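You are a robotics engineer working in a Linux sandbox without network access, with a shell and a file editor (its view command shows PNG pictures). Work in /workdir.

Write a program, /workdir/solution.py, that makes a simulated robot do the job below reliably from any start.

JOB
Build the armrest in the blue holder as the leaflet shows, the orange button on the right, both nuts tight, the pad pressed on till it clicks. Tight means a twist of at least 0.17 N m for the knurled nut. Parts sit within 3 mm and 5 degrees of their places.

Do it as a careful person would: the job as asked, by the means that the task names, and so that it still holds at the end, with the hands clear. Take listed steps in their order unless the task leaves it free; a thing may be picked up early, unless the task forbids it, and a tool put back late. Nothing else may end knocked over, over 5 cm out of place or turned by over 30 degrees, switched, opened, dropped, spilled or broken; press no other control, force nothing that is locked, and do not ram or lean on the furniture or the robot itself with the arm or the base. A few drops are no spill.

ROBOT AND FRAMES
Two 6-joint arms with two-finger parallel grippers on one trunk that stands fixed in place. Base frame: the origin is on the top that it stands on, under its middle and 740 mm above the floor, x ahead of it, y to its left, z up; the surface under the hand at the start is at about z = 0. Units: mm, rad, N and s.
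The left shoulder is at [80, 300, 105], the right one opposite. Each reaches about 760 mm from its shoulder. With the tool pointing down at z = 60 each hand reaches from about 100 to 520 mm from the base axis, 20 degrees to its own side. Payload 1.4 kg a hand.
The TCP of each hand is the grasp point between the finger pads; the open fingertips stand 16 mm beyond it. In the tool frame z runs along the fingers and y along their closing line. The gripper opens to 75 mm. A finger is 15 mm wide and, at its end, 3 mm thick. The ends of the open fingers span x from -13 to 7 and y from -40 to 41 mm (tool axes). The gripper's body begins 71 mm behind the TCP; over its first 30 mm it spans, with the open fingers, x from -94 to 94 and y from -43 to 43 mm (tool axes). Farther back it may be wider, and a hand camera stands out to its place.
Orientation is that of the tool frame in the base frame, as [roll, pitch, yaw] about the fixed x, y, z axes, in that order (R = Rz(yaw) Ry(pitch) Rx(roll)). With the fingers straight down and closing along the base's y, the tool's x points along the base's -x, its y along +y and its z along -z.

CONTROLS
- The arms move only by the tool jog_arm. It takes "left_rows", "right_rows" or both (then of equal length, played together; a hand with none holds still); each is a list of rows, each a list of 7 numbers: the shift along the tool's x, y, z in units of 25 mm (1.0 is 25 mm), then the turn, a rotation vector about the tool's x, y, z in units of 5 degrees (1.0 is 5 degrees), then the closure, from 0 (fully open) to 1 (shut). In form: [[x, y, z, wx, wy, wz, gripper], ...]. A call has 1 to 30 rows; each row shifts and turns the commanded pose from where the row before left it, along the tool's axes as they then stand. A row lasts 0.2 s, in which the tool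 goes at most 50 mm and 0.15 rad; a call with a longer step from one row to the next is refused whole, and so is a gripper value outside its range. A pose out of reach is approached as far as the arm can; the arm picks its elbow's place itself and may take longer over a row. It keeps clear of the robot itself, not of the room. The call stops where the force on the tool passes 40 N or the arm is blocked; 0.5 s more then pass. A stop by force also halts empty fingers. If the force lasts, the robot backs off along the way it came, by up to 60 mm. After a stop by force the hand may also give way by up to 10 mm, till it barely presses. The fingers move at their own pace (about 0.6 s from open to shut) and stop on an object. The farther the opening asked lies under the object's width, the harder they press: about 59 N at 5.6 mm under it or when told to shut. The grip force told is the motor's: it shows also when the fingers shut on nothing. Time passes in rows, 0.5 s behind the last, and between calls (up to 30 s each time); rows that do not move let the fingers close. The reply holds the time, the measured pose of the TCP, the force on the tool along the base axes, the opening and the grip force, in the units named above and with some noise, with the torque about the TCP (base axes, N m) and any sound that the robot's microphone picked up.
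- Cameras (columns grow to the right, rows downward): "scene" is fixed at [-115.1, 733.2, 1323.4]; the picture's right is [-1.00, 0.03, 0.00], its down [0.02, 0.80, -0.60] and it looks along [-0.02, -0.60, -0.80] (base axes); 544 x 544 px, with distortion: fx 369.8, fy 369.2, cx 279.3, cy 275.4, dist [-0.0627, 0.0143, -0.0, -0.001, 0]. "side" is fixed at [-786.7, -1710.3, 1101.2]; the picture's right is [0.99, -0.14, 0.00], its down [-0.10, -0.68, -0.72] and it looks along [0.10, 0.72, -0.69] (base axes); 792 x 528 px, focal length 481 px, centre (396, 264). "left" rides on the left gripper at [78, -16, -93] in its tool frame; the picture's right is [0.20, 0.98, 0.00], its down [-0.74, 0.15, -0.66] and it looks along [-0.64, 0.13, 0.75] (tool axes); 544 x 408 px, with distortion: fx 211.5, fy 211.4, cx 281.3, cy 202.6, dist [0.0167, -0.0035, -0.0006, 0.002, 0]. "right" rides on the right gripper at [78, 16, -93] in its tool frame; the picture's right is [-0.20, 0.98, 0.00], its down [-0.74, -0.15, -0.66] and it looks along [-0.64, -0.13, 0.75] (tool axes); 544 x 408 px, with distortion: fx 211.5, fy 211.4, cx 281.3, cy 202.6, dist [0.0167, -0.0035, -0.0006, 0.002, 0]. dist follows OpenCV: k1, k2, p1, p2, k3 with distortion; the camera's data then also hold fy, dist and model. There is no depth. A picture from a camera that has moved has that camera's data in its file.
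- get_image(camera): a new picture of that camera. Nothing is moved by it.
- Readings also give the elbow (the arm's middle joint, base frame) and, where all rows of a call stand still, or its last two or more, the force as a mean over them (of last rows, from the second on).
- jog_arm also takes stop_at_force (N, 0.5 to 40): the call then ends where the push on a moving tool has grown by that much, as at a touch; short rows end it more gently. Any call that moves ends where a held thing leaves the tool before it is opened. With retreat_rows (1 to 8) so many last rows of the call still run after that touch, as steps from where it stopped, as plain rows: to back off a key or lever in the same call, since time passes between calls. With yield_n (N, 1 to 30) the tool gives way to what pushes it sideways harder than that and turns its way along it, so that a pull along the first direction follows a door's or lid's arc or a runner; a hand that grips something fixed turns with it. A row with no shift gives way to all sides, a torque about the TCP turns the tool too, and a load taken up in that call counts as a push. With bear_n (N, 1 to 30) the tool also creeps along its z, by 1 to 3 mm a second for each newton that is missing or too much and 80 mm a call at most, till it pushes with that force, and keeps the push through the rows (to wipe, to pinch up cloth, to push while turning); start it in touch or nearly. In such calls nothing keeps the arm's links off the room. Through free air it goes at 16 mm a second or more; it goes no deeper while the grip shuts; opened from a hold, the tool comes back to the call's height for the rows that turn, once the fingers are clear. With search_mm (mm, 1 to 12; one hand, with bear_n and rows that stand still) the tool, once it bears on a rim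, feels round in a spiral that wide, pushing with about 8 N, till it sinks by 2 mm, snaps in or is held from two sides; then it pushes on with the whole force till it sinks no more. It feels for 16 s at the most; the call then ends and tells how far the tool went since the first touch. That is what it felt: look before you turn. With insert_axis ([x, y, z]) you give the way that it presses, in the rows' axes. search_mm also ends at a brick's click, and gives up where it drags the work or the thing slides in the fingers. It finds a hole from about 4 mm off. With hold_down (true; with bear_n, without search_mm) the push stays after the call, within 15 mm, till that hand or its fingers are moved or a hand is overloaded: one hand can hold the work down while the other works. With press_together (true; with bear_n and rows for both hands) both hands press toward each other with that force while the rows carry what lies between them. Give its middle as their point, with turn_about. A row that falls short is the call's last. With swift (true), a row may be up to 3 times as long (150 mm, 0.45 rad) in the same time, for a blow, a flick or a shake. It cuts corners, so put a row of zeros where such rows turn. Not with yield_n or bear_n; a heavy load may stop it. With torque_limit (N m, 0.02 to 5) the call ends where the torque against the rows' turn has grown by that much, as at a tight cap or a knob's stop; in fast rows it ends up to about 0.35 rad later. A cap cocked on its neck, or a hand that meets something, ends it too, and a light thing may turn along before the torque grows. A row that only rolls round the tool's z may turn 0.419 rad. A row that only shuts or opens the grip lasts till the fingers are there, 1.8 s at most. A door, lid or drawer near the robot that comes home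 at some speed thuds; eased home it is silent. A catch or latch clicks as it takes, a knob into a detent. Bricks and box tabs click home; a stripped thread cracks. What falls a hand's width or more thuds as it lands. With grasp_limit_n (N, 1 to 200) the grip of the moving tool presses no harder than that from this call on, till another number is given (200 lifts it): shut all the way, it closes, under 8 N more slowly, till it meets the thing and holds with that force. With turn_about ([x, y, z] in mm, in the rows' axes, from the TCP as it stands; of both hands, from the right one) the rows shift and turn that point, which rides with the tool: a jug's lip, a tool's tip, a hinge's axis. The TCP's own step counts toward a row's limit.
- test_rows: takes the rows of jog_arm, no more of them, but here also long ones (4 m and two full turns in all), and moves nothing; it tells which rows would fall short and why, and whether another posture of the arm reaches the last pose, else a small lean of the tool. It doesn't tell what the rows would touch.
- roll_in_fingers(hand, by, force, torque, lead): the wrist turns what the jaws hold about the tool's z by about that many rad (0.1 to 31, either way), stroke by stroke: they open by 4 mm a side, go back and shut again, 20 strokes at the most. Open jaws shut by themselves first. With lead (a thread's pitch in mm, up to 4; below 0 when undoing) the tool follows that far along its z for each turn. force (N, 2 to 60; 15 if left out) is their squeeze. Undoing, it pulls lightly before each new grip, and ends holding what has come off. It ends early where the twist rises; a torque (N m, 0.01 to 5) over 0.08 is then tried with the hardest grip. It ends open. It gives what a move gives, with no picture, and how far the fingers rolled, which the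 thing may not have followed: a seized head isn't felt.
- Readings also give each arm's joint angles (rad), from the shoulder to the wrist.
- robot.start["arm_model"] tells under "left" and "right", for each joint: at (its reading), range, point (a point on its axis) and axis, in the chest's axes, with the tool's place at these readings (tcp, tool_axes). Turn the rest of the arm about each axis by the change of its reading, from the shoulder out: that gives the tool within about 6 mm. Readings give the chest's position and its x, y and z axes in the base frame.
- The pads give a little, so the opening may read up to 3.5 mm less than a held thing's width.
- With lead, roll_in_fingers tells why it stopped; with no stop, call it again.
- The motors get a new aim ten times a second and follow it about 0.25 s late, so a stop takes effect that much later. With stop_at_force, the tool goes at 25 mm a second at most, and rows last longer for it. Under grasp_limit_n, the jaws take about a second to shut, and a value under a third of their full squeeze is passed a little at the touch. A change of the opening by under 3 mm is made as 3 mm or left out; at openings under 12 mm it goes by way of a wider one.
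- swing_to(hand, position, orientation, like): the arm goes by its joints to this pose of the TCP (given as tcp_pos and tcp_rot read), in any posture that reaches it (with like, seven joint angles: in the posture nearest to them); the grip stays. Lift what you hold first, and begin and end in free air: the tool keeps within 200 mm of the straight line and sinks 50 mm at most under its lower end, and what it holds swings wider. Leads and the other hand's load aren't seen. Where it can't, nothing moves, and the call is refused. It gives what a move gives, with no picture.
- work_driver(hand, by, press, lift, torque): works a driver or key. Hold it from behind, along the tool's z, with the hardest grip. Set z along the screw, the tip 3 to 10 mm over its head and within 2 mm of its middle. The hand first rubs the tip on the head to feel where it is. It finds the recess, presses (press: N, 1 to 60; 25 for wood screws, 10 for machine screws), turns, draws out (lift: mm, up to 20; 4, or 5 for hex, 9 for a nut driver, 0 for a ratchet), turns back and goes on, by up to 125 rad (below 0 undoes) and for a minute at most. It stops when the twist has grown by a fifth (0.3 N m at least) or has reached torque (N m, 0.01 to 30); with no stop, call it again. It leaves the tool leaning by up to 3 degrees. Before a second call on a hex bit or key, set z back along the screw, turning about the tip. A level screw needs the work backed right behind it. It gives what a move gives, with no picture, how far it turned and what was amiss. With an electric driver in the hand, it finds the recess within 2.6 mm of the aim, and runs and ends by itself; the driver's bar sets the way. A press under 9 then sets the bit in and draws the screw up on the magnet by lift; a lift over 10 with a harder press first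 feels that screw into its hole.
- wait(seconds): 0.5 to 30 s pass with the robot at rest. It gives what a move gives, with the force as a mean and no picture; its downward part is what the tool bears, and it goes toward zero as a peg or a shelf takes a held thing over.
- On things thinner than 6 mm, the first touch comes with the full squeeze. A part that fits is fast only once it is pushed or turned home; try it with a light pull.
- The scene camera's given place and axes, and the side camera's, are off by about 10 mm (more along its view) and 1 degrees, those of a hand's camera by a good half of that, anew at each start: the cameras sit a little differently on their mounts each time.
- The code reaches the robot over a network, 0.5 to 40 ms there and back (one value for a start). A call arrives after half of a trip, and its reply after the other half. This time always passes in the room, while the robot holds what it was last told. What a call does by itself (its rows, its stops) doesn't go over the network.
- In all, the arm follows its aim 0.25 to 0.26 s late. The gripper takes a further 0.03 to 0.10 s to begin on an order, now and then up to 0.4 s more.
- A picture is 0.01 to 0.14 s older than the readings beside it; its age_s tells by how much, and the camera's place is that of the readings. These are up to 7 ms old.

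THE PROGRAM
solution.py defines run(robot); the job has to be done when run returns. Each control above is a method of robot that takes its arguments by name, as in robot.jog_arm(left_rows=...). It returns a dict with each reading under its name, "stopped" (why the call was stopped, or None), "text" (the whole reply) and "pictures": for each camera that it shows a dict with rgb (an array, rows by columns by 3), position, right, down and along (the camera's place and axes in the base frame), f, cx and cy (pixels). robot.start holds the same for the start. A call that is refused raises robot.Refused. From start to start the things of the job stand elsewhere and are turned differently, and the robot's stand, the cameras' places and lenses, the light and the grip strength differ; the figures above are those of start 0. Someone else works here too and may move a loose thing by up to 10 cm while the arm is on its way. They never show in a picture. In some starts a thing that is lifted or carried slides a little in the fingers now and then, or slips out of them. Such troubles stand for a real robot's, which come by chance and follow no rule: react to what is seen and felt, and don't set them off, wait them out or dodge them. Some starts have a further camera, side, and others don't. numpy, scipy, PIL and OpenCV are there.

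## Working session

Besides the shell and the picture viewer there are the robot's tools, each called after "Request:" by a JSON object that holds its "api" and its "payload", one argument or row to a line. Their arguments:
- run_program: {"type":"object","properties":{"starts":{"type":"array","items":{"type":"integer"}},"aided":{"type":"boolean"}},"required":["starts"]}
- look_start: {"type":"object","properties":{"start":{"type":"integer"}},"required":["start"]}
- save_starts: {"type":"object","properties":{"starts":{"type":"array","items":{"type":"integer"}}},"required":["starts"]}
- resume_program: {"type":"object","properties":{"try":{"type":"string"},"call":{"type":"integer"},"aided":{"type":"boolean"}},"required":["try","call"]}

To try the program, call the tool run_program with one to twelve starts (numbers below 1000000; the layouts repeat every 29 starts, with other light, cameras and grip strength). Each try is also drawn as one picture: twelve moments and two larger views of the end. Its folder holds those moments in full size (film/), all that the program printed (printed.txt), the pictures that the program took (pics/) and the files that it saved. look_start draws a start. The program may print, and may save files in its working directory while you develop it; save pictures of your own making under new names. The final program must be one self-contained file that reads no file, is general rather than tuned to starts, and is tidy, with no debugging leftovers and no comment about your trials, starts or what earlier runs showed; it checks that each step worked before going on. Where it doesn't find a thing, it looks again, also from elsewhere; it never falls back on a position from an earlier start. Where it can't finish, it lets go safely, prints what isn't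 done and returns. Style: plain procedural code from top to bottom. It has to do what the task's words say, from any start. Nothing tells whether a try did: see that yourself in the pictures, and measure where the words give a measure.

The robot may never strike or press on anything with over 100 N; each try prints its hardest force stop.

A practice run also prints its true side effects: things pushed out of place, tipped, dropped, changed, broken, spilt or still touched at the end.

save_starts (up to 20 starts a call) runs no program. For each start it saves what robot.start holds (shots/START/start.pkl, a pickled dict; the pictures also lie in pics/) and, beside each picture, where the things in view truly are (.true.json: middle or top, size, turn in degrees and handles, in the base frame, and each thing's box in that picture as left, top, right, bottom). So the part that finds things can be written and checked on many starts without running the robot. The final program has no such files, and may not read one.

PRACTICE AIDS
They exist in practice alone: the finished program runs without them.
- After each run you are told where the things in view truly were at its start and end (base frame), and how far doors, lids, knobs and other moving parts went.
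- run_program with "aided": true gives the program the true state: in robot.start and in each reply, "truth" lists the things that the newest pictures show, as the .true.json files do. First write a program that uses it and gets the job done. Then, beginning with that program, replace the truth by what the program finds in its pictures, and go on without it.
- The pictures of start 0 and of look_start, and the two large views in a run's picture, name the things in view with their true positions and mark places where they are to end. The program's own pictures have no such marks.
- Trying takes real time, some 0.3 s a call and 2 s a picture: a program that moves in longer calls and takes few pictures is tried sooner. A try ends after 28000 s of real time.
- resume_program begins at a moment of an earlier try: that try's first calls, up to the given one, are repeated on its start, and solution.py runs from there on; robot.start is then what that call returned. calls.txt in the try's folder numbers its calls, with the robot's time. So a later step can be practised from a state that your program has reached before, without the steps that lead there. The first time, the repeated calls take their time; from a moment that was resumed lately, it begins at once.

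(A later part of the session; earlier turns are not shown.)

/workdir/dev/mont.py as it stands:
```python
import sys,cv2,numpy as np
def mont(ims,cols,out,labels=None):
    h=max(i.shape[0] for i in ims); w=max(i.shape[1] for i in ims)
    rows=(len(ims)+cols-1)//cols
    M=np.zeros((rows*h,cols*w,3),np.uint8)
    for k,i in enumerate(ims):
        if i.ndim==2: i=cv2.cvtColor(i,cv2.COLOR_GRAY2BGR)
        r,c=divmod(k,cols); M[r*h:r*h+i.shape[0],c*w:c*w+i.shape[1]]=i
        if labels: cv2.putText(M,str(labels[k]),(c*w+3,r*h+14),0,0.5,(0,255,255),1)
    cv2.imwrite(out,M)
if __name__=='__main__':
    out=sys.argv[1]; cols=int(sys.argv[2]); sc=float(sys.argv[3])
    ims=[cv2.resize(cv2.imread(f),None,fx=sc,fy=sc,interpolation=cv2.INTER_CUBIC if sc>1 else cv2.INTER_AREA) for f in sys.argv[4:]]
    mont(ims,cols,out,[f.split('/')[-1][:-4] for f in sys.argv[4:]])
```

```bash
cd /workdir && cat src/h_steer.py src/h_z_look.py
```

```text
# ---------------------------------------------------------------- fine moves

JOINT_SETS = np.array(list(itertools.product((0., 1.), repeat=6)))[1:]


def glide(hand, by, about_point=None, step=9., **options):
    """Shifts and turns the tool by a nudge about a point, on a straight line."""
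    arm = state.arms[hand]
    pivot = frame(arm.pose[:3, 3] if about_point is None else about_point)
    count = int(max(norm(by[:3]) / step, norm(by[3:]) / .09)) + 1
    poses = [nudged(pivot, by * (i + 1) / count) @ inverse(pivot) @ arm.pose for i in range(count)]
    q = solve_joints(hand, np.array(poses))
    if joint_margin(hand, q).min() < .02:
        raise Trouble(f"the {hand} arm cannot reach that far")
    return drive(hand, motor_angles(hand, q, arm.way), **options)


def trim(hand, by, point, tolerance, **options):
    """Makes a small nudge with those joints alone that get nearest to it, since each one lands a little off."""
    arm = state.arms[hand]
    J, wanted = jacobian(hand, arm.q, point) / tolerance[:, None], by / tolerance
    chosen = J * JOINT_SETS[:, None]
    across = chosen.transpose(0, 2, 1)
    moves = np.linalg.solve(across @ chosen + np.eye(6) * 150, (across @ wanted)[..., None])[..., 0]
    costs = ((wanted - moves @ J.T) ** 2).sum(1) + JOINT_SETS @ ((J * LANDING_SPREAD) ** 2).sum(0)
    move = moves[costs.argmin()]
    slack = (np.sign(move) - arm.way) * abs(np.sign(move)) * arm.errors[SLACK]
    return drive(hand, np.linspace(arm.motors, arm.motors + move - slack, int(min(norm(by[:3]) / 3, 3)) + 2)[1:], **options)


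def steer(hand, goal, tolerance, tries=4):
    """Brings the tool to a pose close by, to within the tolerance (mm, rad) as far as the readings tell."""
    arm = state.arms[hand]
    for _ in range(tries):
        error = gap(arm.pose, goal)
        if (abs(error) < tolerance).all():
            return
        if glide(hand, error) if norm(error[:3]) > 7 else trim(hand, error, arm.pose[:3, 3], tolerance):
            raise Trouble(f"the {hand} hand met something")


def set_fingers(hand, opening, **options):
    """Opens or shuts the fingers; returns the width between them."""
    arm = state.arms[hand]
    arm.closure = float(np.clip(1 - opening / FULL_OPENING, 0, 1))
    play(hand, still(hand, 1), **options)
    return arm.opening


def park(hand):
    """Takes the arm out of the way; if it finds no way, the other arm makes room first."""
    if abs(state.arms[hand].q - PARKED).max() > .15:
        try:
            travel(hand, PARKED)
        except Trouble:
            if state.arms[OTHER[hand]].load:
                raise
            travel(OTHER[hand], PARKED)
            travel(hand, PARKED)


# ---------------------------------------------------------------- looking

def virtual_shot(hand, q):
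    """The picture, without its pixels, that the hand's camera would take from there."""
    arm = state.arms[hand]
    stance = SimpleNamespace(hand=hand, motors=motor_angles(hand, q), way=np.zeros(6), opening=arm.opening, burden=arm.burden,
                             drift=np.zeros(6))
    return place_shot(SimpleNamespace(hand=hand, stances={hand: stance, OTHER[hand]: stance_of(OTHER[hand])},
                                      lens=arm.lens, dist=arm.dist, size=arm.size))


def viewpoints(hand, targets, distances, wanted=200):
    """Random joint angles, clear of everything, from which the camera faces one of the targets; and its way to it."""
    arm, draw, count, found = state.arms[hand], state.rng.uniform, 2000, np.zeros((0, 9))
    for _ in range(wanted // 15):
        target = state.rng.choice(targets, count)
        R = pointing(np.arctan2(*(target - FOOT[hand]).T[1::-1]) + draw(-1.6, 1.6, count), draw(-10, 105, count) * DEG,
                     draw(-1.9, 1.9, count))
        sight = unit(np.c_[draw(-.4, .4, count), draw(-.65, -.3, count), np.ones(count)]) @ arm.mount[:3, :3].T
        sight *= draw(*distances, (count, 1))
        q = solve_joints(hand, frame(target - (R @ (arm.mount[:3, 3] + sight)[..., None])[..., 0], R))
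        able = np.flatnonzero(joint_margin(hand, q) > .05)[:250]
        able = able[travel_room(hand, q[able]) > 20]
        found = np.vstack([found, np.c_[q[able], (R[able] @ sight[able, :, None])[..., 0]]])
        if len(found) >= wanted:
            break
    return found[:wanted, :6], found[:wanted, 6:]


def look_over(hand, points, distances, count, subject=None):
    """Takes pictures from those viewpoints which together pin the points down best."""
    park(OTHER[hand])
    q = viewpoints(hand, points, distances, 150 + 50 * count)[0]
    blockers = [thing for thing in state.things.values() if thing is not subject]
    gains = np.zeros((len(q), len(points), 3, 3), np.float32)
    for i, shot in enumerate(virtual_shot(hand, joints) for joints in q):
        rays = shot.pose[:3, 3] - points
        weights = unhidden(shot, points, blockers) * unit(rays)[:, 2].clip(0) * (distances[1] / norm(rays)) ** 2
        gains[i] = (np.eye(3) - unit(rays)[:, None] * unit(rays)[..., None]) * weights[:, None, None]
    known, chosen, shots = np.eye(3) * .3, [], []
    for _ in range(min(count, len(q))):
        worth = np.log(np.linalg.det(known + gains)).sum(1)
        worth[chosen] = -np.inf
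        chosen.append(worth.argmax())
        known = known + gains[chosen[-1]]
    while chosen:
        nearest = chosen.pop(abs(q[chosen] - state.arms[hand].q).max(1).argmin())
        try:
            travel(hand, q[nearest])
        except Trouble:
            continue
        shots.append(take(hand))
    return shots


# ---------------------------------------------------------------- surveying the table

def spots_in(region, step):
    return np.array([(x, y, 10.) for x in np.arange(region[0][0] + step, region[0][1] - step, step)
                     for y in np.arange(region[1][0] + step, region[1][1] - step / 2, step)])


def calibrate(shots, ties, reaches=(10, 8, 6, 4, 3, 2, 2)):
    """Fits the arms' errors and the places of the things found so far to all the pictures."""
    things = [thing for thing in state.things.values() if thing.name not in ("leaflet", "wall")]
    for thing in things:
        stand(thing)
    fit(shots, things, [np.multiply(thing.spread, (10, 10, .45, 1, 1, 2)) for thing in things], reaches, ties=ties)
    if "leaflet" in state.things:
        settle(shots, state.things["leaflet"])


def take_stock(shots):
    """Calibrates the arms and finds whatever is still missing, the large things first."""
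    ties = common_features(shots)
    if "holder" not in state.things:
        fit(shots, [], [], (30, 30, 20, 20, 14, 10, 7, 5, 3, 2, 2), ties=ties)
    if "leaflet" not in state.things:
        find_leaflet(shots, ties)
    for names, least in ((("holder", "pad"), .45), (("column", "cover", "board", "stand", "bracket"), .33), (KINDS, .4)):
        for name in names:
            if name in state.missing and name != "leaflet":
                find(shots, name, least=least, sure=.62)
        calibrate(shots, ties)
        if "holder" in state.things and "leaflet" in state.things:
            along = turn(2, heading(state.things["holder"].pose))
            state.things["wall"] = new_thing("wall", frame(state.things["leaflet"].pose[:3, 3] + along @ (110, 0, 0), along))


def around(points, margin):
    """The region of the table that reaches that far beyond the points."""
    return np.clip(np.c_[points.min(0) - margin, points.max(0) + margin][:2], *np.array(WHOLE_TABLE).T[..., None])


def look_round(region, distances, count):
    """Pictures of a region of the table, up to count from each hand that is near it."""
    spots, shots = spots_in(region, 50), []
    for hand in HANDS:
        own = spots[spots[:, 1] * MIRROR[hand] < 200]
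        if len(own) > len(spots) / 3:
            shots += look_over(hand, own, distances, count)
    return shots


def survey():
    """Looks over the table until the holder and the large things are found, and calibrates the arms."""
    shots = []
    for hand in HANDS:
        play(hand, rows_for(hand, [state.arms[hand].motors - (0, .4, 0, 0, 0, 0)]))
    for distances, count in (((250, 520), 13), ((200, 400), 8), ((200, 400), 6)):
        shots += look_round(WHOLE_TABLE, distances, count)
        take_stock(shots)
        if all(SHAPES[KINDS[name]].reach < 40 for name in state.missing):
            break
    if "holder" in state.missing or "leaflet" in state.missing:
        raise Trouble("the holder and the leaflet are not both to be seen")
    holder = state.things["holder"]
    for hand in HANDS:
        shots += look_over(hand, carry(holder.pose, holder.shape.outline), (120, 240), 4, holder)
    calibrate(shots, common_features(shots), (6, 4, 3, 2, 2))
    note(state.reading)
    for name in list(state.missing):
        if not find(shots, name) and name in ("board", "stand"):
            del state.missing[name]
    borne = [carry(thing.pose, thing.shape.corners) for thing in standing(state.things["wall"]) + FOOT_PLATES]
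    state.table = ConvexHull(np.vstack(borne)[:, :2]).equations  # there is table at least between the things that it bears


def level_at(points):
    """The height of the assembly's top if it is under one of the points, or else zero."""
    level = floor_under(points)[:, 2].max()
    return level if level > 50 else 0.


def seek_on_top(name, last):
    """Whether a part that was last at that point over the assembly is found lying on it."""
    level = level_at(last[None])
    if not level:
        return False
    spots = floor_under(circle(*last, 50, 8) + 10 * UP)
    spots = np.vstack([spots[spots[:, 2] > level - 15], (*last[:2], level)]) + 5 * UP
    shots = sum((look_over(hand, spots, (120, 220), 3) for hand in HANDS), [])
    for shot in shots:
        align(shot, assembly())
    fit(shots, assembly(), [ON_SEAT] * len(assembly()), drift=NEW_STANCE)
    return find(shots, name, around(last[None], 45), level)


def seek(name):
    """Looks for a missing part, first round where it was last, on the assembly and on the table, then all over the table."""
    last = state.missing[name]
    if last is not None and seek_on_top(name, last[-1]):
        return
    rounds = [(WHOLE_TABLE, (200, 400), 10), (WHOLE_TABLE, (150, 330), 13)]
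    for region, distances, count in rounds if last is None else [(around(last, 150), (170, 320), count) for count in (5, 8)] + rounds:
        if find(look_round(region, distances, count), name, region):
            return
    raise Trouble(f"the {name} is nowhere to be seen")


def find_hole(shots, column):
    """Turns the column's model end for end if the hole for the button shows better on the other side."""
    adjust(shots, column)
    poses, shown = (column.pose, half_turned(column.shape, column.pose)), []
    for pose in poses:
        column.pose = pose
        shown.append(support(shots, column, holes_only=True)[0])
    print("  holes", np.array(shown))
    column.pose = poses[int(shown[1] > shown[0] + .15)]


def inspect(name):
    """Makes sure from close by where a loose part is and how it rests."""
    thing = state.things[name]
    shape, outline = thing.shape, carry(thing.pose, thing.shape.outline)
    hand = min(HANDS, key=lambda hand: abs(norm(outline.mean(0) - FOOT[hand]) - 250))
    shots = look_over(hand, outline, (125 + shape.reach / 2, 180 + shape.reach), 3, thing)
    settle(shots, thing)
    if shape.spins == ROUND or thing.support < .62:
        forget(thing, outline)
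        if not find(shots, name, around(outline, 20), level_at(outline), least=.45 if shape.coiled else .52, sure=1):
            raise Trouble(f"the {name} is not where it was")
    thing = state.things[name]
    print("  inspect", name, hand, len(shots), carry(thing.pose, shape.middle), round(np.arccos(thing.pose[2, 2]) / DEG), thing.spread is LOOSE, round(thing.support, 2))
    if name == "column":
        find_hole(shots, thing)
```

```bash
cd /workdir && cat src/k_job.py src/j_nuts.py; cat dev/x_job.py
```

```text
# ---------------------------------------------------------------- pressing a part home

FINGERTIP, PRESS_OPENING = np.array([5., 0., 15.6]), 8.


def press(thing, point, forces):
    """Presses down on a point of the thing with the fingertips, ever harder until it clicks; returns whether it did."""
    leans, yaws = (angles.ravel() * DEG for angles in np.meshgrid((25, 32, 40, 50, 60), np.arange(0, 360, 10)))
    R = pointing(yaws, leans)
    tools = frame(carry(thing.pose, point) - R @ FINGERTIP, R)
    costs = np.array([awkwardness(hand, tools, ((0, 4), (0, 16)), PRESS_OPENING, standing(thing)) + leans for hand in HANDS])
    if not np.isfinite(costs.min()):
        raise Trouble(f"no hand can press on the {thing.name}")
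    side, best = np.unravel_index(costs.argmin(), costs.shape)
    hand, tool, clicks = HANDS[side], tools[best], state.clicks
    park(OTHER[hand])
    set_fingers(hand, PRESS_OPENING)
    travel(hand, solve_joints(hand, shifted(tool, UP * 15)))
    steer(hand, shifted(tool, UP * 3), GRIP_TOLERANCE)
    low, tip, pushing = motor_angles(hand, solve_joints(hand, shifted(tool, UP * -2))), carry(tool, FINGERTIP), 0
    for force in (0, *forces):
        stopped = drive(hand, np.array([low] * 3), free=False, forces=np.linspace(-UP * pushing, -UP * force, 4)[1:], at=tip)
        pushing = 0 if stopped else force
        print("  press", force, state.reading[hand + "_ft_force"], gap(tool, state.arms[hand].pose)[:3], state.clicks - clicks)
        if stopped or state.clicks > clicks:
            break
    if pushing:
        drive(hand, np.array([low] * 4), free=False, forces=np.linspace(-UP * pushing, 0, 5)[1:], at=tip)
    glide(hand, gap(state.arms[hand].pose, shifted(tool, UP * 15)))
    return state.clicks > clicks


# ---------------------------------------------------------------- the job

def step(name, base, place, turned, entry, play, stop, ahead=0):
    """A part's seat on its base. The two meet entry mm above the seat, with that much play; the hand lets go at stop.

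    Where the base is open to the front, the part enters it that far ahead.
    """
    return SimpleNamespace(name=name, base=base, seat=frame(place, turn(2, turned * DEG)), entry=entry, play=play, stop=stop,
                           ahead=ahead)


STEPS = {step.name: step for step in (
    step("bracket", "holder", (0, 0, 11.7), 0, entry=31, play=1.1, stop=0, ahead=1.5),
    step("sleeve", "bracket", (0, 0, 48), -90, entry=117, play=1., stop=28),
    step("column", "bracket", (0, 0, 88), -90, entry=77, play=1., stop=41),
    step("button", "column", (BUTTON_X, 0, 79), 0, entry=22, play=1.5, stop=13),
    step("spring", "button", (0, 0, 30), 0, entry=7.2, play=1., stop=1.5),
    step("cover", "column", (0, 0, 97.7), 0, entry=37.3, play=.9, stop=1),
    step("first nut", "column", (STUD_X, 0, 130), 0, entry=5, play=.7, stop=0),
    step("second nut", "column", (-STUD_X, 0, 130), 0, entry=5, play=.7, stop=0),
    step("pad", "cover", (0, 0, 21.6), 0, entry=16.7, play=1., stop=-.5))}


def seat_of(name):
    """Where the part is to go."""
    step = STEPS[name]
    return (seat_of(step.base) if step.base in STEPS and step.base not in state.fitted else state.things[step.base].pose) @ step.seat


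def approach_of(name):
    """Where the hand lets go of a part, and from how far above it comes."""
    step = STEPS[name]
    return shifted(seat_of(name), UP * step.stop), step.entry + 12 - step.stop


def scene_at(name):
    """The other things as they will stand when this part's turn comes."""
    due = [earlier for earlier in list(STEPS)[:list(STEPS).index(name)] if earlier not in state.fitted]
    return [new_thing(thing.name, seat_of(thing.name)) if thing.name in due else thing for thing in standing(state.things[name])]


def take_up(name, aside):
    """Picks a loose part up; returns the hand if the grip suits the seat, or else sets the part down elsewhere."""
    thing = state.things[name]
    move = plan_move(thing, *approach_of(name), scene_at(name) if aside else [])
    print("move", name, move.hand, round(move.cost, 1), move.width, None if move.goal is None else move.goal[:3, 3], move.hold[2, :3])
    pick_up(thing, move)
    if move.goal is None:
        return move.hand
    return set_on_table(move.hand, move.goal)


def risk_of(thing, things):
    """The cost of the easiest grip on a loose part, where it stands or at its seat, whichever is worse."""
    choices, (goal, rise) = grips(thing.shape), approach_of(thing.name)
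    return max(hold_costs(thing.shape, choices, thing.pose, things).min(), seat_costs(thing.shape, choices, goal, things, rise).min())


def in_the_way(name):
    """The name of a loose part that has to be moved first, since it hinders this one or would be shut in later."""
    thing = state.things[name]
    loose = [other for other in standing(thing) if other.name in STEPS and other.name not in state.fitted]
    path = shifted(seat_of(name), UP * np.linspace(0, STEPS[name].entry + 12, 4)[:, None])
    hindered = risk_of(thing, standing(thing)) > RISKY
    for other in loose:
        choices = grips(other.shape)
        now, later = (hold_costs(other.shape, choices, other.pose, things).min() for things in (standing(other), scene_at(other.name)))
        if np.isfinite(now) and (room_to([other], carry(path, thing.shape.outline), 0., -np.inf).min() < 12 or later > now + RISKY
                                 or hindered and risk_of(thing, standing(thing, other)) < RISKY):
            return other.name
    return None


def pin_is_covered(shots):
    """Whether the button's pin looks much paler than its head, as it does with the spring round it."""
    button, redness = state.things["button"], []
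    for points in (circle(0, 0, 34.5, 3), circle(0, 0, 27, 25)):
        views = [(shot, *project(shot, carry(button.pose, points))) for shot in shots]
        redness.append(np.median(np.concatenate([sample(colours_of(shot), pixels[None])[0, seen, 1] for shot, pixels, seen in views])))
    print("  pin", redness)
    return redness[0] < .6 * redness[1]


def is_seated(step, released):
    """Looks whether a part that was let go of in that pose has come to rest on its seat."""
    base, seats = state.things[step.base], spun(SHAPES[KINDS[step.name]], seat_of(step.name))
    seat = inverse(base.pose) @ seats[(seats[:, :3, 0] @ released[:3, 0]).argmax()]
    thing = new_thing(step.name, base.pose @ seat)
    remember(thing)
    for hand in (None, *sorted(HANDS, key=lambda hand: norm(base.pose[:3, 3] - FOOT[hand]))):
        thing.pose = base.pose @ seat
        shots = look_over(hand, carry(thing.pose, thing.shape.outline), (120, 220), 3, thing) if hand else [take(h) for h in HANDS]
        fit_at_assembly(shots, thing, (2, 2, 4, 1, 1, 1), fresh=True)
        off, (shown, length) = gap(base.pose @ step.seat, thing.pose)[:3], support(shots, thing)
        print("  seated", step.name, off, np.array((shown, length)))
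        if length > 3 * thing.shape.reach and norm(off) < 3 and (pin_is_covered(shots) if thing.shape.coiled else shown > .52):
            thing.pose = base.pose @ seat
            return True
    forget(thing, [thing.pose[:3, 3]])
    return False


def fit_part(step):
    """Puts a part on its seat; after a mishap it is put down or sought, and taken anew."""
    for _ in range(14):
        hand = None
        for name in list(state.missing):
            seek(name)
        try:
            inspect(step.name)
            obstacle = in_the_way(step.name)
            if obstacle:
                inspect(obstacle)
            hand = take_up(obstacle or step.name, aside=bool(obstacle))
            if hand:
                thing = state.arms[hand].load
                checkpoint(step.name + "_held")
                guide_on(hand, step)
        except Trouble as trouble:
            print(f"Trying again: {trouble}.")
            empty_hands()
        if hand and norm((thing.pose - seat_of(step.name))[:2, 3]) < 25 and is_seated(step, thing.pose):
            return state.fitted.append(step.name)
    raise Trouble(f"the {step.name} could not be fitted")


def empty_hands():
    """Puts down whatever a hand holds."""
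    for hand in HANDS * 4:
        try:
            if state.arms[hand].load:
                put_down(hand)
        except Trouble as trouble:
            print(f"Trying again: {trouble}.")
    if any(arm.load for arm in state.arms.values()):
        raise Trouble("a part cannot be put down")


def press_pad():
    """Presses the pad, in the middle and at its ends, until it clicks; if it does not, it is put on anew."""
    for tries_left in (2, 1, 0):
        for x in (0, 60, -60, 0):
            try:
                if press(state.things["pad"], (x, 0, 31), (12, 19, 25, 30, 35, 40)):
                    return
            except Trouble as trouble:
                print(f"Trying again: {trouble}.")
        if tries_left:
            state.fitted.remove("pad")
            fit_part(STEPS["pad"])
    raise Trouble("the pad does not click")


def withdraw():
    """Puts down whatever is still held and takes both arms out of the way."""
    for action, *arguments in [(empty_hands,)] + [(park, hand) for hand in HANDS * 2]:
        try:
            action(*arguments)
        except Trouble as trouble:
            print(f"While withdrawing: {trouble}.")


def run(robot):
    connect(robot)
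    to_do = list(STEPS)
    try:
        survey()
        for step in STEPS.values():
            fit_part(step)
            if KINDS[step.name] == "nut":
                tighten(state.things[step.name])
            if step.name == "pad":
                press_pad()
            to_do.remove(step.name)
    except Trouble as trouble:
        print(f"Stopped because {trouble}. Not done: {', '.join(to_do)}.")
    withdraw()


# ---------------------------------------------------------------- tightening a nut

PITCH, THREAD_LENGTH, NUT_OPENING = 1., 6., 34.
FREE_TWIST, FIRM_TWIST = .14, .33  # N m: what the motors feel while the nut runs free, and how much more once it is tight


def plan_strokes(nut):
    """The hand and the hold, and the headings between which it can turn the nut farthest in one stroke."""
    headings, best = -np.arange(72) * 5 * DEG, SimpleNamespace(sweep=30 * DEG, hand=None)
    lowest = carry(state.things["cover"].pose, (0, 0, 27))[2]
    for hand, lean in itertools.product(HANDS, (38, 45, 52, 60)):
        R = pointing(0, lean * DEG)
        hold = frame(9 * UP - R @ (-1, 0, 11.5), R)
        tools = frame(nut.pose[:3, 3] + UP * (lowest - nut.pose[2, 3]), turn(2, headings)) @ hold
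        path = ((0, 0), (0, THREAD_LENGTH), (25, THREAD_LENGTH))
        able = awkwardness(hand, tools, path, NUT_OPENING, standing(nut)) < RISKY
        runs = np.argmin([np.roll(able, -i) for i in range(60)], 0)
        sweep = (runs.max() - 1) * 5 * DEG
        if sweep > best.sweep + 3 * DEG:
            best = SimpleNamespace(hand=hand, hold=hold, first=headings[runs.argmax()], sweep=sweep)
    if best.hand is None:
        raise Trouble("no hand can turn the nut")
    return best


def stroke(plan, centre, first, last, sink=0.):
    """Turns the hand about the nut between two shares of its sweep; returns the twist that the motors feel."""
    shares = np.linspace(first, last, int(abs(last - first) * plan.sweep / .12) + 2)[1:]
    places = centre - sink * UP * np.linspace(0, 1, len(shares) + 1)[1:, None]
    q = solve_joints(plan.hand, frame(places, turn(2, plan.first - shares * plan.sweep)) @ plan.hold)
    if joint_margin(plan.hand, q).min() < 0 or drive(plan.hand, motor_angles(plan.hand, q), free=last < first):
        raise Trouble("the hand was stopped while turning the nut")
    return state.reading[plan.hand + "_ft_torque"][2]


def run_down(nut):
    """Runs the nut down its stud stroke by stroke; returns whether it has come to resist firmly."""
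    plan = plan_strokes(nut)
    hand, arm = plan.hand, state.arms[plan.hand]
    start, twists = frame(R=turn(2, plan.first)) @ plan.hold, nut.twists[hand]
    park(OTHER[hand])
    arm.closure = 1 - NUT_OPENING / FULL_OPENING
    travel(hand, solve_joints(hand, backed(shifted(start, nut.pose[:3, 3]), 25)))
    shot = take(hand)
    fit_at_assembly([shot], nut, (.7, .7, .5, .5, .5, .1), fresh=True)
    centre, near_end, firm = as_reached(shot, nut.pose)[:3, 3], nut.turns > 1, False
    for _ in range(int(9 * 2 * np.pi / plan.sweep)):
        steer(hand, shifted(start, centre), GRIP_TOLERANCE * 1.2)
        if not 18.5 < set_fingers(hand, 0) < 24:
            break
        sink = PITCH * plan.sweep / (2 * np.pi) * (nut.turns < THREAD_LENGTH / PITCH)
        shares = np.linspace(0, 1, 8 if near_end else 2)
        for first, last in zip(shares, shares[1:]):
            twists.append(stroke(plan, centre, first, last, sink + (nut.turns < .7)))
            extra = np.array(twists[-3:]) - np.median(twists[:8] if len(twists) > 4 else FREE_TWIST)
            firm = near_end and (extra[-1] > FIRM_TWIST or extra.min() > .75 * FIRM_TWIST)
            if firm:
                break
        across = arm.pose[:3, 1] * (1, 1, 0)
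        centre = centre - sink * UP + .5 * across * ((carry(arm.pose @ inverse(plan.hold), np.zeros(3)) - centre) @ across)
        nut.pose, nut.turns = shifted(nut.pose, -sink * last * UP), nut.turns + last * plan.sweep / (2 * np.pi)
        near_end = extra[-1] > .09 or nut.turns > THREAD_LENGTH / PITCH + .3
        print("  stroke", round(nut.turns, 2), twists[-1], arm.opening, centre, state.robot.n)
        if firm:
            break
        set_fingers(hand, NUT_OPENING)
        stroke(plan, centre, 1, 0)
    back_off(hand, NUT_OPENING, 25)
    return firm


def tighten(nut):
    """Turns the nut until it is tight."""
    nut.turns, nut.twists = 0., {hand: [] for hand in HANDS}
    for _ in range(4):
        try:
            if run_down(nut):
                return
        except Trouble as trouble:
            print(f"Trying again: {trouble}.")
            for hand in HANDS:
                if norm((state.arms[hand].pose - nut.pose)[:3, 3]) < 45:
                    back_off(hand, NUT_OPENING, 25)
    raise Trouble(f"the {nut.name} does not get tight")
def save_shots(shots, name='shots.pkl'):
    pickle.dump((freeze(), [{k: v for k, v in vars(s).items() if k not in ('tones', 'maps')} for s in shots]), open(name, 'wb'))
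def report(name, found, _r=report):
    if 'holder' in state.things and state.robot.n > 60: _r(name, found)
_find = find
def find(shots, name, region=WHOLE_TABLE, level=0., **kw):
    if state.robot.n > 60: save_shots(shots, f'find_{state.robot.n}_{name[:3]}.pkl')
    return _find(shots, name, region, level, **kw)
_stock = take_stock
def take_stock(shots):
    save_shots(shots); _stock(shots)
    print(' '.join(f"{n[:3]} {support(shots, x)[0]:.2f}" + ('L' if x.spread is LOOSE else '') + (f' t{np.arccos(x.pose[2,2])/DEG:.0f}' if x.pose[2, 2] < .99 else '') + ';' for n, x in state.things.items() if n != 'wall'), 'MISSING', list(state.missing))
def run(robot):
    import resource, sys, re
    out, sys.stdout = sys.stdout, open('log.txt', 'w', buffering=1)
    try:
        if RESUME:
            state.robot = Spy(robot); state.robot.n = thaw(RESUME); note(robot.start)
            if globals().get('DROP'):
                state.robot.n = DROP
                for h in HANDS:
                    state.arms[h].closure = 1 - state.arms[h].opening / 75
                    if state.arms[h].load: t = unload(h); forget(t, [globals().get('AT', t.pose[:3, 3])])
                    command_anew(h)
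        else:
            connect(Spy(robot)); state.done = []; survey(); checkpoint('survey')
        for step in STEPS.values():
            if step.name in state.done: continue
            if globals().get('UNTIL') == step.name: return
            held = [h for h in HANDS if state.arms[h].load]
            if held:
                thing = state.arms[held[0]].load; guide_on(held[0], step)
                if is_seated(step, thing.pose): state.fitted.append(step.name)
            if step.name not in state.fitted:
                fit_part(step)
                if KINDS[step.name] in ('nut', 'pad'): checkpoint(step.name + '_loose')
            if KINDS[step.name] == "nut": tighten(state.things[step.name])
            if step.name == "pad": press_pad()
            state.done.append(step.name); checkpoint(step.name)
        withdraw()
        print('ALL DONE')
    except Exception: traceback.print_exc(file=__import__('sys').stdout)
    finally:
        dump(); sys.stdout = out; L = open('log.txt').read().split('\n')
        print(' / '.join(l.strip().replace('Trying again: the ', '')[:70] for l in L if re.match(r'Trying|   STOP|   SOUND|   SHORT|REFUSED|ALL|.*(Error|Trouble)', l))[-700:])
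        print('done', len(state.done), 'calls', state.robot.n, 'cpu', round(time.process_time()), 'MB', resource.getrusage(resource.RUSAGE_SELF).ru_maxrss // 1024)
```

```bash
cd /workdir && cat src/e_see.py
```

```text
# ---------------------------------------------------------------- pictures

OPPONENT = np.array([[.33, .34, .33], [.8, -.8, 0], [.4, .4, -.8]], np.float32)
FREE_ROWS, NEAR = 275, 125.


def camera_place(picture):
    axes = np.array([picture["right"], picture["down"], picture["along"]], float).T
    return frame(picture["position"], Rotation.from_matrix(axes).as_matrix())


def stance_of(hand):
    """A record of how the arm stands; its drift is what the pictures add to the joint readings."""
    arm = state.arms[hand]
    if arm.stance is None or abs(arm.stance.motors - arm.motors).max() > .0015 or abs(arm.stance.opening - arm.opening) > 1:
        near = arm.stance is not None and abs(arm.stance.motors - arm.motors).max() < .35
        arm.stance = SimpleNamespace(hand=hand, motors=arm.motors, way=arm.way, opening=arm.opening, burden=arm.burden,
                                     drift=arm.stance.drift if near else np.zeros(6))
    return arm.stance


def place_shot(shot):
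    """Works out where the tools and the camera were when the picture was taken."""
    for stance in shot.stances.values():
        stance.q = true_angles(stance.hand, stance.motors, stance.way, stance.burden)
        stance.pose = nudged(linkage(stance.hand, stance.q)[2], stance.drift)
    arm = state.arms[shot.hand]
    shot.pose = shot.stances[shot.hand].pose @ nudged(arm.mount, arm.errors[MOUNT])
    return shot


def tones_of(rgb):
    """Brightness and two colour contrasts, with the grain smoothed."""
    return cv2.GaussianBlur(rgb.astype(np.float32) @ OPPONENT.T, (0, 0), .6)


def take(hand):
    """A picture from this hand's camera."""
    picture = state.robot.get_image(camera=hand)["pictures"][hand]
    arm = state.arms[hand]
    arm.motors = solve_joints(hand, camera_place(picture) @ inverse(arm.mount), as_read=True)
    stance_of(hand).motors = arm.motors
    rgb = picture["rgb"][:FREE_ROWS + 10].copy()
    return place_shot(SimpleNamespace(hand=hand, rgb=rgb, tones=tones_of(rgb), maps={}, lens=arm.lens, dist=arm.dist,
                                      size=arm.size, stances={h: stance_of(h) for h in HANDS}))


def project(shot, points):
    """The pixels of points, and which of them lie in the usable part of the picture."""
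    x, y, z = np.moveaxis((points - shot.pose[:3, 3]) @ shot.pose[:3, :3], -1, 0)
    x, y = x / np.maximum(z, 1), y / np.maximum(z, 1)
    k1, k2, p1, p2, k3 = shot.dist
    r2 = np.minimum(x * x + y * y, 3.5)
    gain = 1 + r2 * (k1 + r2 * (k2 + r2 * k3))
    u = shot.lens[0, 2] + shot.lens[0, 0] * (x * gain + 2 * p1 * x * y + p2 * (r2 + 2 * x * x))
    v = shot.lens[1, 2] + shot.lens[1, 1] * (y * gain + 2 * p2 * x * y + p1 * (r2 + 2 * y * y))
    return np.stack([u, v], -1), (z > 25) & (u > 3) & (u < shot.size[1] - 4) & (v > 3) & (v < FREE_ROWS)


def sample(image, pixels):
    """The image's values at rows of pixels."""
    return cv2.remap(image, pixels.astype(np.float32), None, cv2.INTER_LINEAR, borderMode=cv2.BORDER_REPLICATE)


def fingers(stance):
    return [SimpleNamespace(shape=FINGERS[side], pose=frame((0, side * stance.opening / 2, 0)), hand=stance.hand)
            for side in (1, -1)]


def pose_in(shot, thing):
    return thing.pose if thing.hand is None else shot.stances[thing.hand].pose @ thing.pose


def hidden_by(shape, pose, eye, points, swell):
    """Which points the solid, grown by swell, hides from the eye."""
    eye, points = carry(inverse(pose), eye), carry(inverse(pose), points)
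    hidden = np.zeros(len(points), bool)
    near = distance_to_sight(shape.middle[None], eye, points)[:, 0] < shape.reach + 3
    for planes in shape.pieces if near.any() else ():
        start = points[near] @ planes[:, :3].T + planes[:, 3] - swell
        change = planes[:, :3] @ eye + planes[:, 3] - swell - start
        crossing = -start / np.where(abs(change) < 1e-9, 1e-9, change)
        hidden[near] |= (np.where(change < 0, crossing, 0).max(1).clip(0) <
                         np.where(change >= 0, crossing, 1).min(1).clip(None, 1))
    return hidden


def distance_to_sight(centres, eye, points):
    """The distances of the centres (columns) from the lines of sight to the points (rows)."""
    rays, centres = points - eye, centres - eye
    share = (rays @ centres.T / (rays ** 2).sum(1)[:, None]).clip(0, 1)
    return norm(centres - share[..., None] * rays[:, None])


def unhidden(shot, points, things, own=None):
    """Which points the camera sees past the robot and those things."""
    eye, far = shot.pose[:3, 3], shot.stances[OTHER[shot.hand]]
    seen = project(shot, points)[1]
    for other in fingers(shot.stances[shot.hand]) + fingers(far) + FOOT_PLATES + things:
        if seen.any() and not (other.shape is own and other.hand):
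            swell = 1.2 if other.hand else .3
            seen[seen] = ~hidden_by(other.shape, pose_in(shot, other), eye, points[seen], swell)
    centres, radii = arm_balls(far.hand, far.q, far.opening)
    bulk = np.vstack([np.c_[centres, radii][radii > 13]] + FIXTURES)
    seen[seen] = (distance_to_sight(bulk[:, :3], eye, points[seen]) > bulk[:, 3] * .85).all(1)
    return seen


def visible_edges(shot, thing):
    """The numbers of the thing's edge points that show in the picture, and which of them are on its outline."""
    shape, pose, eye = thing.shape, pose_in(shot, thing), shot.pose[:3, 3]
    sight = unit(carry(inverse(pose), eye) - shape.at)
    first, second = (shape.n1 * sight).sum(1) > 0, (shape.n2 * sight).sum(1) > 0
    index = np.flatnonzero(np.where(shape.sharp, first | second, first != second))
    points = carry(pose, shape.at[index])
    seen = unhidden(shot, points, [other for other in state.things.values() if other is not thing], shape)
    seen[seen] = ~hidden_by(shape, pose, eye, points[seen], -.35)
    index = index[seen]
    return index, ((first != second) | shape.on_rim)[index]


def busy_map(shot, glinting):
    """Where the picture is full of fine lines, as on a coil of wire; against the table some of them glint."""
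    if "busy" not in shot.maps:
        brightness = shot.tones[..., 0] + 60
        small, middling, large = (cv2.getStructuringElement(cv2.MORPH_ELLIPSE, (size, size)) for size in (3, 5, 7))
        slopes = sum((cv2.Sobel(shot.tones, -1, *order, scale=1 / 8) ** 2).sum(-1) for order in ((1, 0), (0, 1))) / brightness ** 2
        ridges = cv2.morphologyEx(np.log(brightness), cv2.MORPH_TOPHAT, large) ** 2
        lines = cv2.erode(cv2.morphologyEx(slopes / (slopes + .035 ** 2), cv2.MORPH_CLOSE, middling), small)
        glints = cv2.dilate(cv2.morphologyEx(ridges / (ridges + .07 ** 2), cv2.MORPH_CLOSE, large), small)
        shot.maps["busy"] = {False: lines, True: np.minimum(lines, glints)}
    return shot.maps["busy"][glinting]


def match_edges(shot, thing, index, reach):
    """Looks up to reach pixels across each edge point for the picture's edge; very near edges count in coarser pixels."""
    shape, pose = thing.shape, pose_in(shot, thing)
    points = carry(pose, shape.at[index])
    pixels, *moved = project(shot, points + np.r_[np.zeros((1, 3)), np.eye(3) * .1][:, None])[0]
    motion = (np.stack(moved, -1) - pixels[..., None]) * 10
    along = (motion @ (shape.along[index] @ pose[:3, :3].T)[..., None])[..., 0]
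    size = np.minimum(norm(along) * shape.length[index], 6) / 6
    along = unit(along)
    across = along[:, ::-1] * (1, -1)
    steps, coarse = np.arange(-2 * reach - 3, 2 * reach + 4) / 2, np.maximum(NEAR / norm(points - shot.pose[:3, 3]), 1)[:, None]
    line = pixels[:, None] + steps[:, None] * (across * coarse)[:, None]
    image = busy_map(shot, bool(pose[2, 3] < 20)) if shape.coiled else shot.tones
    before, middle, after = (sample(image, line + side * along[:, None]) for side in (-1.2, 0, 1.2))
    profile = (before + middle + after) / 3
    if shape.coiled:
        outward = np.sign((across * (pixels - project(shot, carry(pose, shape.middle))[0])).sum(1))
        contrast, level = (profile[:, :-2] - profile[:, 2:]) * outward[:, None], 4.
    else:
        contrast = norm(profile[:, 2:] - profile[:, :-2]) - .2 * norm(after - before)[:, 1:-1]
        level = profile[:, 2:-2, 0] + 60
    low, peak, high = contrast[:, :-2], contrast[:, 1:-1], contrast[:, 2:]
    offsets = steps[2:-2] + .25 * (low - high) / np.minimum(low - 2 * peak + high, -1e-6)
    strength = np.where((peak >= low) & (peak > high), peak.clip(0), 0) / level
    belief = strength ** 2 / (strength ** 2 + .028 ** 2)
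    best = np.arange(len(index)), (belief * np.exp(-2 * (steps[2:-2] / (reach + .5)) ** 2)).argmax(1)
    return SimpleNamespace(points=points, pixels=pixels, pull=(across[:, None] @ motion)[:, 0] / coarse, size=size,
                           offset=offsets[best].clip(-reach - 1, reach + 1), belief=belief[best])


def support(shots, thing, holes_only=False):
    """The share of the thing's visible outline that the pictures bear out, and that outline's length in pixels."""
    good = total = 0.
    for shot in shots:
        index, outline = visible_edges(shot, thing)
        outline &= thing.shape.on_rim[index] | (not holes_only)
        if outline.any():
            match = match_edges(shot, thing, index[outline], 2)
            good += match.size @ (match.belief * np.exp(-match.offset ** 2 / 2.5))
            total += match.size.sum()
    return good / max(total, 1e-6), total * 6


def about(point, R=np.eye(3)):
    """Turns a nudge about the point, given in the axes R, into a twist about the base's origin."""
    M = np.kron(np.eye(2), R)
    M[:3, 3:] = np.cross(point, R.T).T
    return M


def common_features(shots):
    """For each two pictures that show the same small features, the cameras' rays to them."""
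    sift, features, ties = cv2.SIFT_create(700, contrastThreshold=.02), [], []
    for shot in shots:
        spots, marks = sift.detectAndCompute(cv2.cvtColor(shot.rgb[:FREE_ROWS], cv2.COLOR_RGB2GRAY), None)
        if len(spots) > 8:
            flat = cv2.undistortPoints(np.array([[spot.pt] for spot in spots]) - .25, shot.lens, shot.dist)[:, 0]
            features.append((shot, unit(np.c_[flat, np.ones(len(flat))]), np.sqrt(marks / marks.sum(1, keepdims=True))))
    for (first, a, marks_a), (second, b, marks_b) in itertools.combinations(features, 2):
        unlike = 1 - marks_a @ marks_b.T
        best, (least, next_least) = unlike.argmin(1), np.partition(unlike, 1, 1)[:, :2].T
        good = (least < .55 * next_least) & (unlike.argmin(0)[best] == np.arange(len(a))) & (norm(a - b[best]) > .02)
        if good.sum() > 5:
            ties.append((first, second, a[good], b[best[good]]))
    return ties


def ray_misses(first, second, a, b):
    """By how many pixels the rays of two cameras miss each other, and how that changes with a twist of the first."""
    (a, moment_a), (b, moment_b) = [(rays @ T[:3, :3].T, np.cross(T[:3, 3], rays @ T[:3, :3].T))
                                    for rays, T in ((a, first.pose), (b, second.pose))]
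    base = second.pose[:3, 3] - first.pose[:3, 3]
    scale = first.lens[0, 0] / np.sqrt((np.cross(base, a) ** 2 + np.cross(base, b) ** 2).sum(1) + 400)
    change = np.c_[np.cross(a, b), np.cross(a, moment_b) + np.cross(moment_a, b)]
    return -(a * moment_b + b * moment_a).sum(1) * scale, change * scale[:, None]


def fit(shots, things, spreads, reaches=(8, 5, 3, 2, 2), drift=(.7, .15), ties=None, blind=.01):
    """Moves the things' edge models onto the pictures; spreads tell how far (mm, degrees) each pose may be off.

    A thing's size in a picture tells its distance to within blind mm. With ties, the arms are calibrated as well.
    """
    calibrate = ties is not None
    stances = list({id(s): s for shot in shots for s in shot.stances.values()}.values())
    blocks = {id(item): slice(6 * i, 6 * i + 6) for i, item in enumerate(list(things) + stances)}
    count = 6 * len(blocks)
    error_blocks = {hand: slice(count + 30 * i, count + 30 * i + 30) for i, hand in enumerate(HANDS)}
    units = np.repeat((1, DEG), 3)
    stiffness = np.concatenate([np.multiply(s, units) for s in spreads] + [np.repeat(drift, 3) * units] * len(stances)
                               + [ERROR_SPREAD] * 2 * calibrate) ** -2.
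    guesses, drifts = [thing.pose for thing in things], [stance.drift * (not calibrate) for stance in stances]
    pairs = [(shot, thing) for shot in shots
             for thing in list(things) + (fingers(shot.stances[shot.hand]) if calibrate else [])]

    def tool_motion(stance):
        M = np.zeros((6, len(stiffness)))
        M[:, blocks[id(stance)]] = about(stance.pose[:3, 3])
        if calibrate:
            J, load = jacobian(stance.hand, stance.q, np.zeros(3)), own_weight(stance.hand, stance.motors, stance.burden)
            M[:, error_blocks[stance.hand]] = np.hstack([J, J * load, J * stance.way, 0 * J, about(FOOT[stance.hand])])
        return M

    def camera_motion(shot):
        M = tool_motion(shot.stances[shot.hand])
        if calibrate:
            M[:, error_blocks[shot.hand]][:, MOUNT] = about(shot.pose[:3, 3], shot.stances[shot.hand].pose[:3, :3])
        return M

    def add(offsets, J, M, weight, sight=np.zeros(3)):
        width = max(reach / 2, 1.)
        weight, nearing = weight / (1 + (offsets / width) ** 2) ** 2 / width, J[:, :3] @ sight
        weighted = J.T * weight
        weighted -= np.outer(weighted @ nearing, weight * nearing) / (weight @ nearing ** 2 + blind ** -2)
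        H[:] += M.T @ (weighted @ J) @ M
        b[:] += M.T @ (weighted @ offsets)

    for round_number, reach in enumerate(reaches):
        cameras = {id(shot): camera_motion(place_shot(shot)) for shot in shots}
        if round_number in (0, len(reaches) - 2):
            edges = [visible_edges(shot, thing)[0] for shot, thing in pairs]
        H = np.diag(stiffness)
        b = -stiffness * np.concatenate([gap(guess, thing.pose) for guess, thing in zip(guesses, things)]
                                        + [stance.drift - usual for usual, stance in zip(drifts, stances)]
                                        + [state.arms[hand].errors - USUAL_ERRORS for hand in HANDS] * calibrate)
        for tie in ties or ():
            add(*ray_misses(*tie), cameras[id(tie[0])] - cameras[id(tie[1])], .3)
        for (shot, thing), index in zip(pairs, edges):
            if len(index) < 4:
                continue
            parent = shot.stances.get(thing.hand)
            M = (tool_motion(parent) if parent else 0) - cameras[id(shot)]
            if id(thing) in blocks:
                M[:, blocks[id(thing)]] = about(pose_in(shot, thing)[:3, 3], parent.pose[:3, :3] if parent else np.eye(3))
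            match = match_edges(shot, thing, index, reach)
            add(match.offset, np.c_[match.pull, np.cross(match.points, match.pull)], M,
                match.size * match.belief * (1 if id(thing) in blocks else .3), unit(match.points.mean(0) - shot.pose[:3, 3]))
        step = np.linalg.solve(H, b)
        for thing in things:
            thing.pose = nudged(thing.pose, step[blocks[id(thing)]])
        for stance in stances:
            stance.drift = stance.drift + step[blocks[id(stance)]]
        for hand in HANDS * calibrate:
            state.arms[hand].errors = state.arms[hand].errors + step[error_blocks[hand]]
    for shot in shots:
        place_shot(shot)
    return np.sqrt(np.diag(np.linalg.inv(H)))[:6 * len(things)].reshape(-1, 6) / units


def edge_maps(shot, blur):
    """For eight directions, how much more of an edge runs across them at each pixel than round about."""
    if blur not in shot.maps:
        dx, dy = (cv2.Sobel(shot.tones, -1, *order, scale=1 / 8) / (shot.tones[..., :1] + 60) for order in ((1, 0), (0, 1)))
        xx, xy, yy = (dx * dx).sum(-1), (dx * dy).sum(-1), (dy * dy).sum(-1)
        direction = np.arctan2(2 * xy, xx - yy)
        belief = (xx + yy) / (xx + yy + .028 ** 2)
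        maps = [belief * np.cos(direction - np.float32(k * np.pi / 4)).clip(0) ** 2 for k in range(8)]
        maps = [cv2.GaussianBlur(m, (0, 0), blur) - cv2.GaussianBlur(m, (0, 0), 3 * blur) for m in maps]
        shot.maps[blur] = (np.array(maps) * 100 * blur).round().clip(-127, 127).astype(np.int8)
    return shot.maps[blur]


def edge_scores(shot, thing, index, poses, blur):
    """How well those edge points of the thing meet the picture's edges, for each of many poses."""
    shape, parent = thing.shape, shot.stances[thing.hand].pose if thing.hand else np.eye(4)
    pixels, seen = project(shot, carry(parent @ poses, shape.at[index]))
    along = project(shot, carry(parent @ poses, shape.at[index] + shape.along[index]))[0] - pixels
    sector = np.round(np.arctan2(along[..., 0], -along[..., 1]) * 8 / np.pi).astype(int) % 8
    column, row = np.moveaxis(np.round(pixels).astype(int) * seen[..., None], -1, 0)
    return (edge_maps(shot, blur)[sector, row, column] * seen * np.minimum(norm(along) * shape.length[index], 6)).sum(-1)


def evolve(poses, pivot, spread, scores):
    """Scatters poses about a point of the shape, ever more finely round the best ones; returns the best and its score."""
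    for score, (count, share, kept) in zip(scores, ((1500, 1, 25), (400, .25, 8), (400, .08, 1))):
        parents = poses[np.arange(count) % len(poses)]
        scatter = state.rng.normal(size=(count, 6)) * spread * np.repeat((1, DEG), 3) * share
        at = parents[:, :3, :3] @ pivot + parents[:, :3, 3]
        poses = np.vstack([poses, frame(at + scatter[:, :3], Rotation.from_rotvec(scatter[:, 3:]).as_matrix()) @ shifted(parents, -at)])
        merits = score(poses)
        poses = poses[np.argsort(-merits)[:kept]]
    return poses[0], merits.max()


def comb(shots, thing, spread):
    """Leaves the thing at that pose round its own whose edges match best."""
    edges = [visible_edges(shot, thing)[0] for shot in shots]
    edges = [index[::len(index) // 90 + 1] for index in edges]
    pivot = inverse(thing.pose)[:3, 3] if thing.hand else thing.shape.middle
    scores = [lambda poses, blur=blur: sum(edge_scores(shot, thing, index, poses, blur) for shot, index in zip(shots, edges))
              for blur in (3.5, 1.8, 1.)]
    thing.pose = evolve(thing.pose[None], pivot, spread, scores)[0]


def align(shot, things, span=7.):
    """Shifts the camera, or the other hand if that holds them, across the line of sight until the things match best."""
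    sight = unit(carry(pose_in(shot, things[0]), things[0].shape.middle) - shot.pose[:3, 3])
    across = unit(np.cross(sight, shot.pose[:3, 1]))
    steps = np.stack(np.meshgrid(*[np.linspace(-span, span, 21)] * 2), -1).reshape(-1, 2)
    shifts, score = steps @ np.array([across, np.cross(sight, across)]), 0
    for thing in things:
        index, axes = visible_edges(shot, thing)[0], shot.stances[thing.hand].pose[:3, :3] if thing.hand else np.eye(3)
        stride = len(index) // 300 + 1
        score += stride * edge_scores(shot, thing, index[::stride], shifted(thing.pose, shifts @ axes), 1.4)
    best = shifts[((score.clip(0) + 200) / (2 + (norm(steps) / span) ** 2)).argmax()]
    stance = shot.stances[things[0].hand or shot.hand]
    stance.drift = stance.drift + np.r_[best if things[0].hand else -best, 0, 0, 0]
    place_shot(shot)


def recover(shots, thing, spread, wide_spread, guesses, good):
    """Fits one thing; while the pictures bear that out poorly, combs round other guesses. Keeps the best support."""
    fit(shots, [thing], [spread])
    best = support(shots, thing)[0], thing.pose
    for guess, enough in zip(guesses, [good] * 2 + [good - .15] * len(guesses)):
        if best[0] < enough:
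            thing.pose = guess
            comb(shots, thing, wide_spread)
            fit(shots, [thing], [spread], reaches=(4, 3, 2, 2))
            shown, length = support(shots, thing)
            best = max(best, (shown * length / (length + 8) - .06, thing.pose), key=lambda pair: pair[0])
    thing.support, thing.pose = best
```

```bash
cd /workdir && cat dev/spy.py dev/sv.py dev/ed.py; ls runs/048_start170 | head -50; tail -30 runs/048_start170/log.txt
```

```text
import base64, zlib, traceback
class Spy:
    """counts and logs the calls"""
    def __init__(s, robot, n=0): s.r, s.n, s.start, s.Refused = robot, n, robot.start, robot.Refused
    def __getattr__(s, name):
        def call(**kw):
            try: r = getattr(s.r, name)(**kw)
            except s.r.Refused as e:
                print('REFUSED', name, e); raise
            s.n += 1
            if name != 'get_image':
                if r.get('stopped'): print('   STOP', s.n, r['stopped'])
                if 'out of reach' in r['text']: print('   SHORT', s.n, r['text'][r['text'].find('out of reach'):].split('\n')[0])
                for l in r['text'].split('\n'):
                    if 'leant' in l: print('   SOUND', s.n, l)
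                i = r['text'].find('heard:')
                if i >= 0: print('   SOUND', s.n, r['text'][i:i + 100].split('\n')[0])
            LOG.append(dict(n=s.n, name=name, kw=kw, r={k: v for k, v in r.items() if k != 'pictures'}))
            return r
        return call
def freeze():
    things = {k: {**vars(t), 'shape': [n for n, s in SHAPES.items() if s is t.shape][0]} for k, t in state.things.items()}
    arms = {h: {**vars(a), 'load': a.load and a.load.name, 'stance': None} for h, a in state.arms.items()}
    extra = {k: v for k, v in vars(state).items() if k not in ('robot', 'things', 'arms', 'shots', 'reading')}
    return pickle.dumps((getattr(state.robot, 'n', 0), things, arms, extra))
def thaw(blob):
    n, things, arms, extra = pickle.loads(blob)
    state.things = {k: SimpleNamespace(**{**t, 'shape': SHAPES[t['shape']]}) for k, t in things.items()}
    state.arms = {h: SimpleNamespace(**{'visited': [PARKED], 'stops': [], **a, 'load': a['load'] and state.things[a['load']]}) for h, a in arms.items()}
    vars(state).update(extra)
    return n
def checkpoint(name):
    open(f'ck_{name.replace(" ", "_")}.pkl', 'wb').write(freeze()); print('== checkpoint', name, 'call', state.robot.n, 't', state.reading['t'], 'cpu', round(time.process_time()))
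_take, _fit = take, fit
def take(hand):
    s = _take(hand); s.n = getattr(state.robot, 'n', 0); return s
FITS = []
def fit(shots, things, spreads, *a, **kw):
    if a: kw["reaches"] = a[0]
    rec = None
    if len(shots) <= 2 and kw.get('drift') != (.01, .01):
        rec = dict(state=freeze(), shots=pickle.dumps([{k: v for k, v in vars(s).items() if k not in ('rgb', 'tones', 'colours', 'maps')} for s in shots]), things=[getattr(t, 'name', '') for t in things], spreads=spreads, kw={k: v for k, v in kw.items() if k != 'others'}, n=getattr(shots[-1], 'n', 0))
    out = _fit(shots, things, spreads, **kw)
    if rec: rec['after'] = [t.pose for t in things]; rec['drift'] = {h: s.drift for h, s in shots[-1].stances.items()}; FITS.append(rec)
    return out
LAGS = []
_learn = learn_lag
def learn_lag(hand, command, ways, moved):
    a = state.arms[hand]; LAGS.append(dict(hand=hand, command=command, ways=ways, moved=moved, motors=a.motors, burden=a.burden, load=a.load and a.load.name, lag=a.lag, n=state.robot.n))
    _learn(hand, command, ways, moved)
def dump(): pickle.dump((LOG, FITS), open('log.pkl', 'wb')); pickle.dump(LAGS, open('lags.pkl', 'wb'))
import sys, glob, os
exec(open('sol.py').read()); exec(open('lib.py').read()); exec(open('spy.py').read())
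from mont import mont
def load(run, name='shots.pkl'):
    blob, shots = pickle.load(open(f'../runs/{run}/{name}', 'rb')); thaw(blob)
    state.missing = {n: state.missing.get(n) for n in KINDS if n not in state.things}
    shots = [SimpleNamespace(**s) for s in shots]
    for s in shots: s.tones = tones_of(s.rgb); s.maps = {}; place_shot(s)
    return shots
if __name__ == '__main__':
    shots = load(sys.argv[1])
    mont([s.rgb[:300, :, ::-1][::-1, ::-1] for s in shots[int(sys.argv[2])::2]][:12], 3, '../view/a.png', list(range(int(sys.argv[2]), 26, 2)))
def aligned(run):
    if os.path.exists(f'../runs/{run}/aligned.pkl'): return load(run, 'aligned.pkl')
    shots = load(run); ties = common_features(shots)
    fit(shots, [], [], reaches=(30, 30, 20, 20, 14, 10, 7, 5, 3, 2, 2), ties=ties)
    pickle.dump((freeze(), [{k: v for k, v in vars(s).items() if k not in ('tones', 'maps')} for s in shots]), open(f'../runs/{run}/aligned.pkl', 'wb'))
    return shots
import os; os.chdir('/workdir')
def sub(f,a,b,n=1):
    f='src/'+f.removesuffix('.py')+'.py' if '/' not in f else f
    s=open(f).read(); assert s.count(a)>=1,(f,a); open(f,'w').write(s.replace(a,b) if n==0 else s.replace(a,b,n))
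def swap(f,start,end,new):
    f='src/'+f.removesuffix('.py')+'.py' if '/' not in f else f
    s=open(f).read(); a=s.index(start); b=s.index(end,a+1) if end else len(s); open(f,'w').write(s[:a]+new+s[b:])
calls.txt
ck_bracket.pkl
ck_bracket_held.pkl
ck_button.pkl
ck_button_held.pkl
ck_column.pkl
ck_column_held.pkl
ck_sleeve.pkl
ck_sleeve_held.pkl
ck_spring.pkl
ck_spring_held.pkl
ck_survey.pkl
film
film.png
find_247_but.pkl
find_269_but.pkl
find_311_spr.pkl
lags.pkl
log.pkl
log.txt
pics
printed.txt
shots.pkl
solution.py
  File "solution.py", line 2145, in take_up
    return set_on_table(move.hand, move.goal)
  File "solution.py", line 1823, in set_on_table
    thing, spot = arm.load, hover(hand, spot, 25)
                            ~~~~~^^^^^^^^^^^^^^^^
  File "solution.py", line 1813, in hover
    travel(hand, q[joint_margin(hand, q) > .02][0])
    ~~~~~~^^^^^^^^^^^^^^^^^^^^^^^^^^^^^^^^^^^^^^^^^
  File "solution.py", line 649, in travel
    waypoints = route(hand, q)
  File "solution.py", line 642, in route
    return route(hand, goal, wanted / 2)
  File "solution.py", line 642, in route
    return route(hand, goal, wanted / 2)
  File "solution.py", line 643, in route
    raise Trouble(f"no free way for the {hand} arm")
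<run_path>.Trouble: no free way for the right arm

During handling of the above exception, another exception occurred:

Traceback (most recent call last):
  File "solution.py", line 2415, in run
    fit_part(step)
    ~~~~~~~~^^^^^^
  File "solution.py", line 2216, in fit_part
    empty_hands()
    ~~~~~~~~~~~^^
  File "solution.py", line 2231, in empty_hands
    raise Trouble("a part cannot be put down")
<run_path>.Trouble: a part cannot be put down
```

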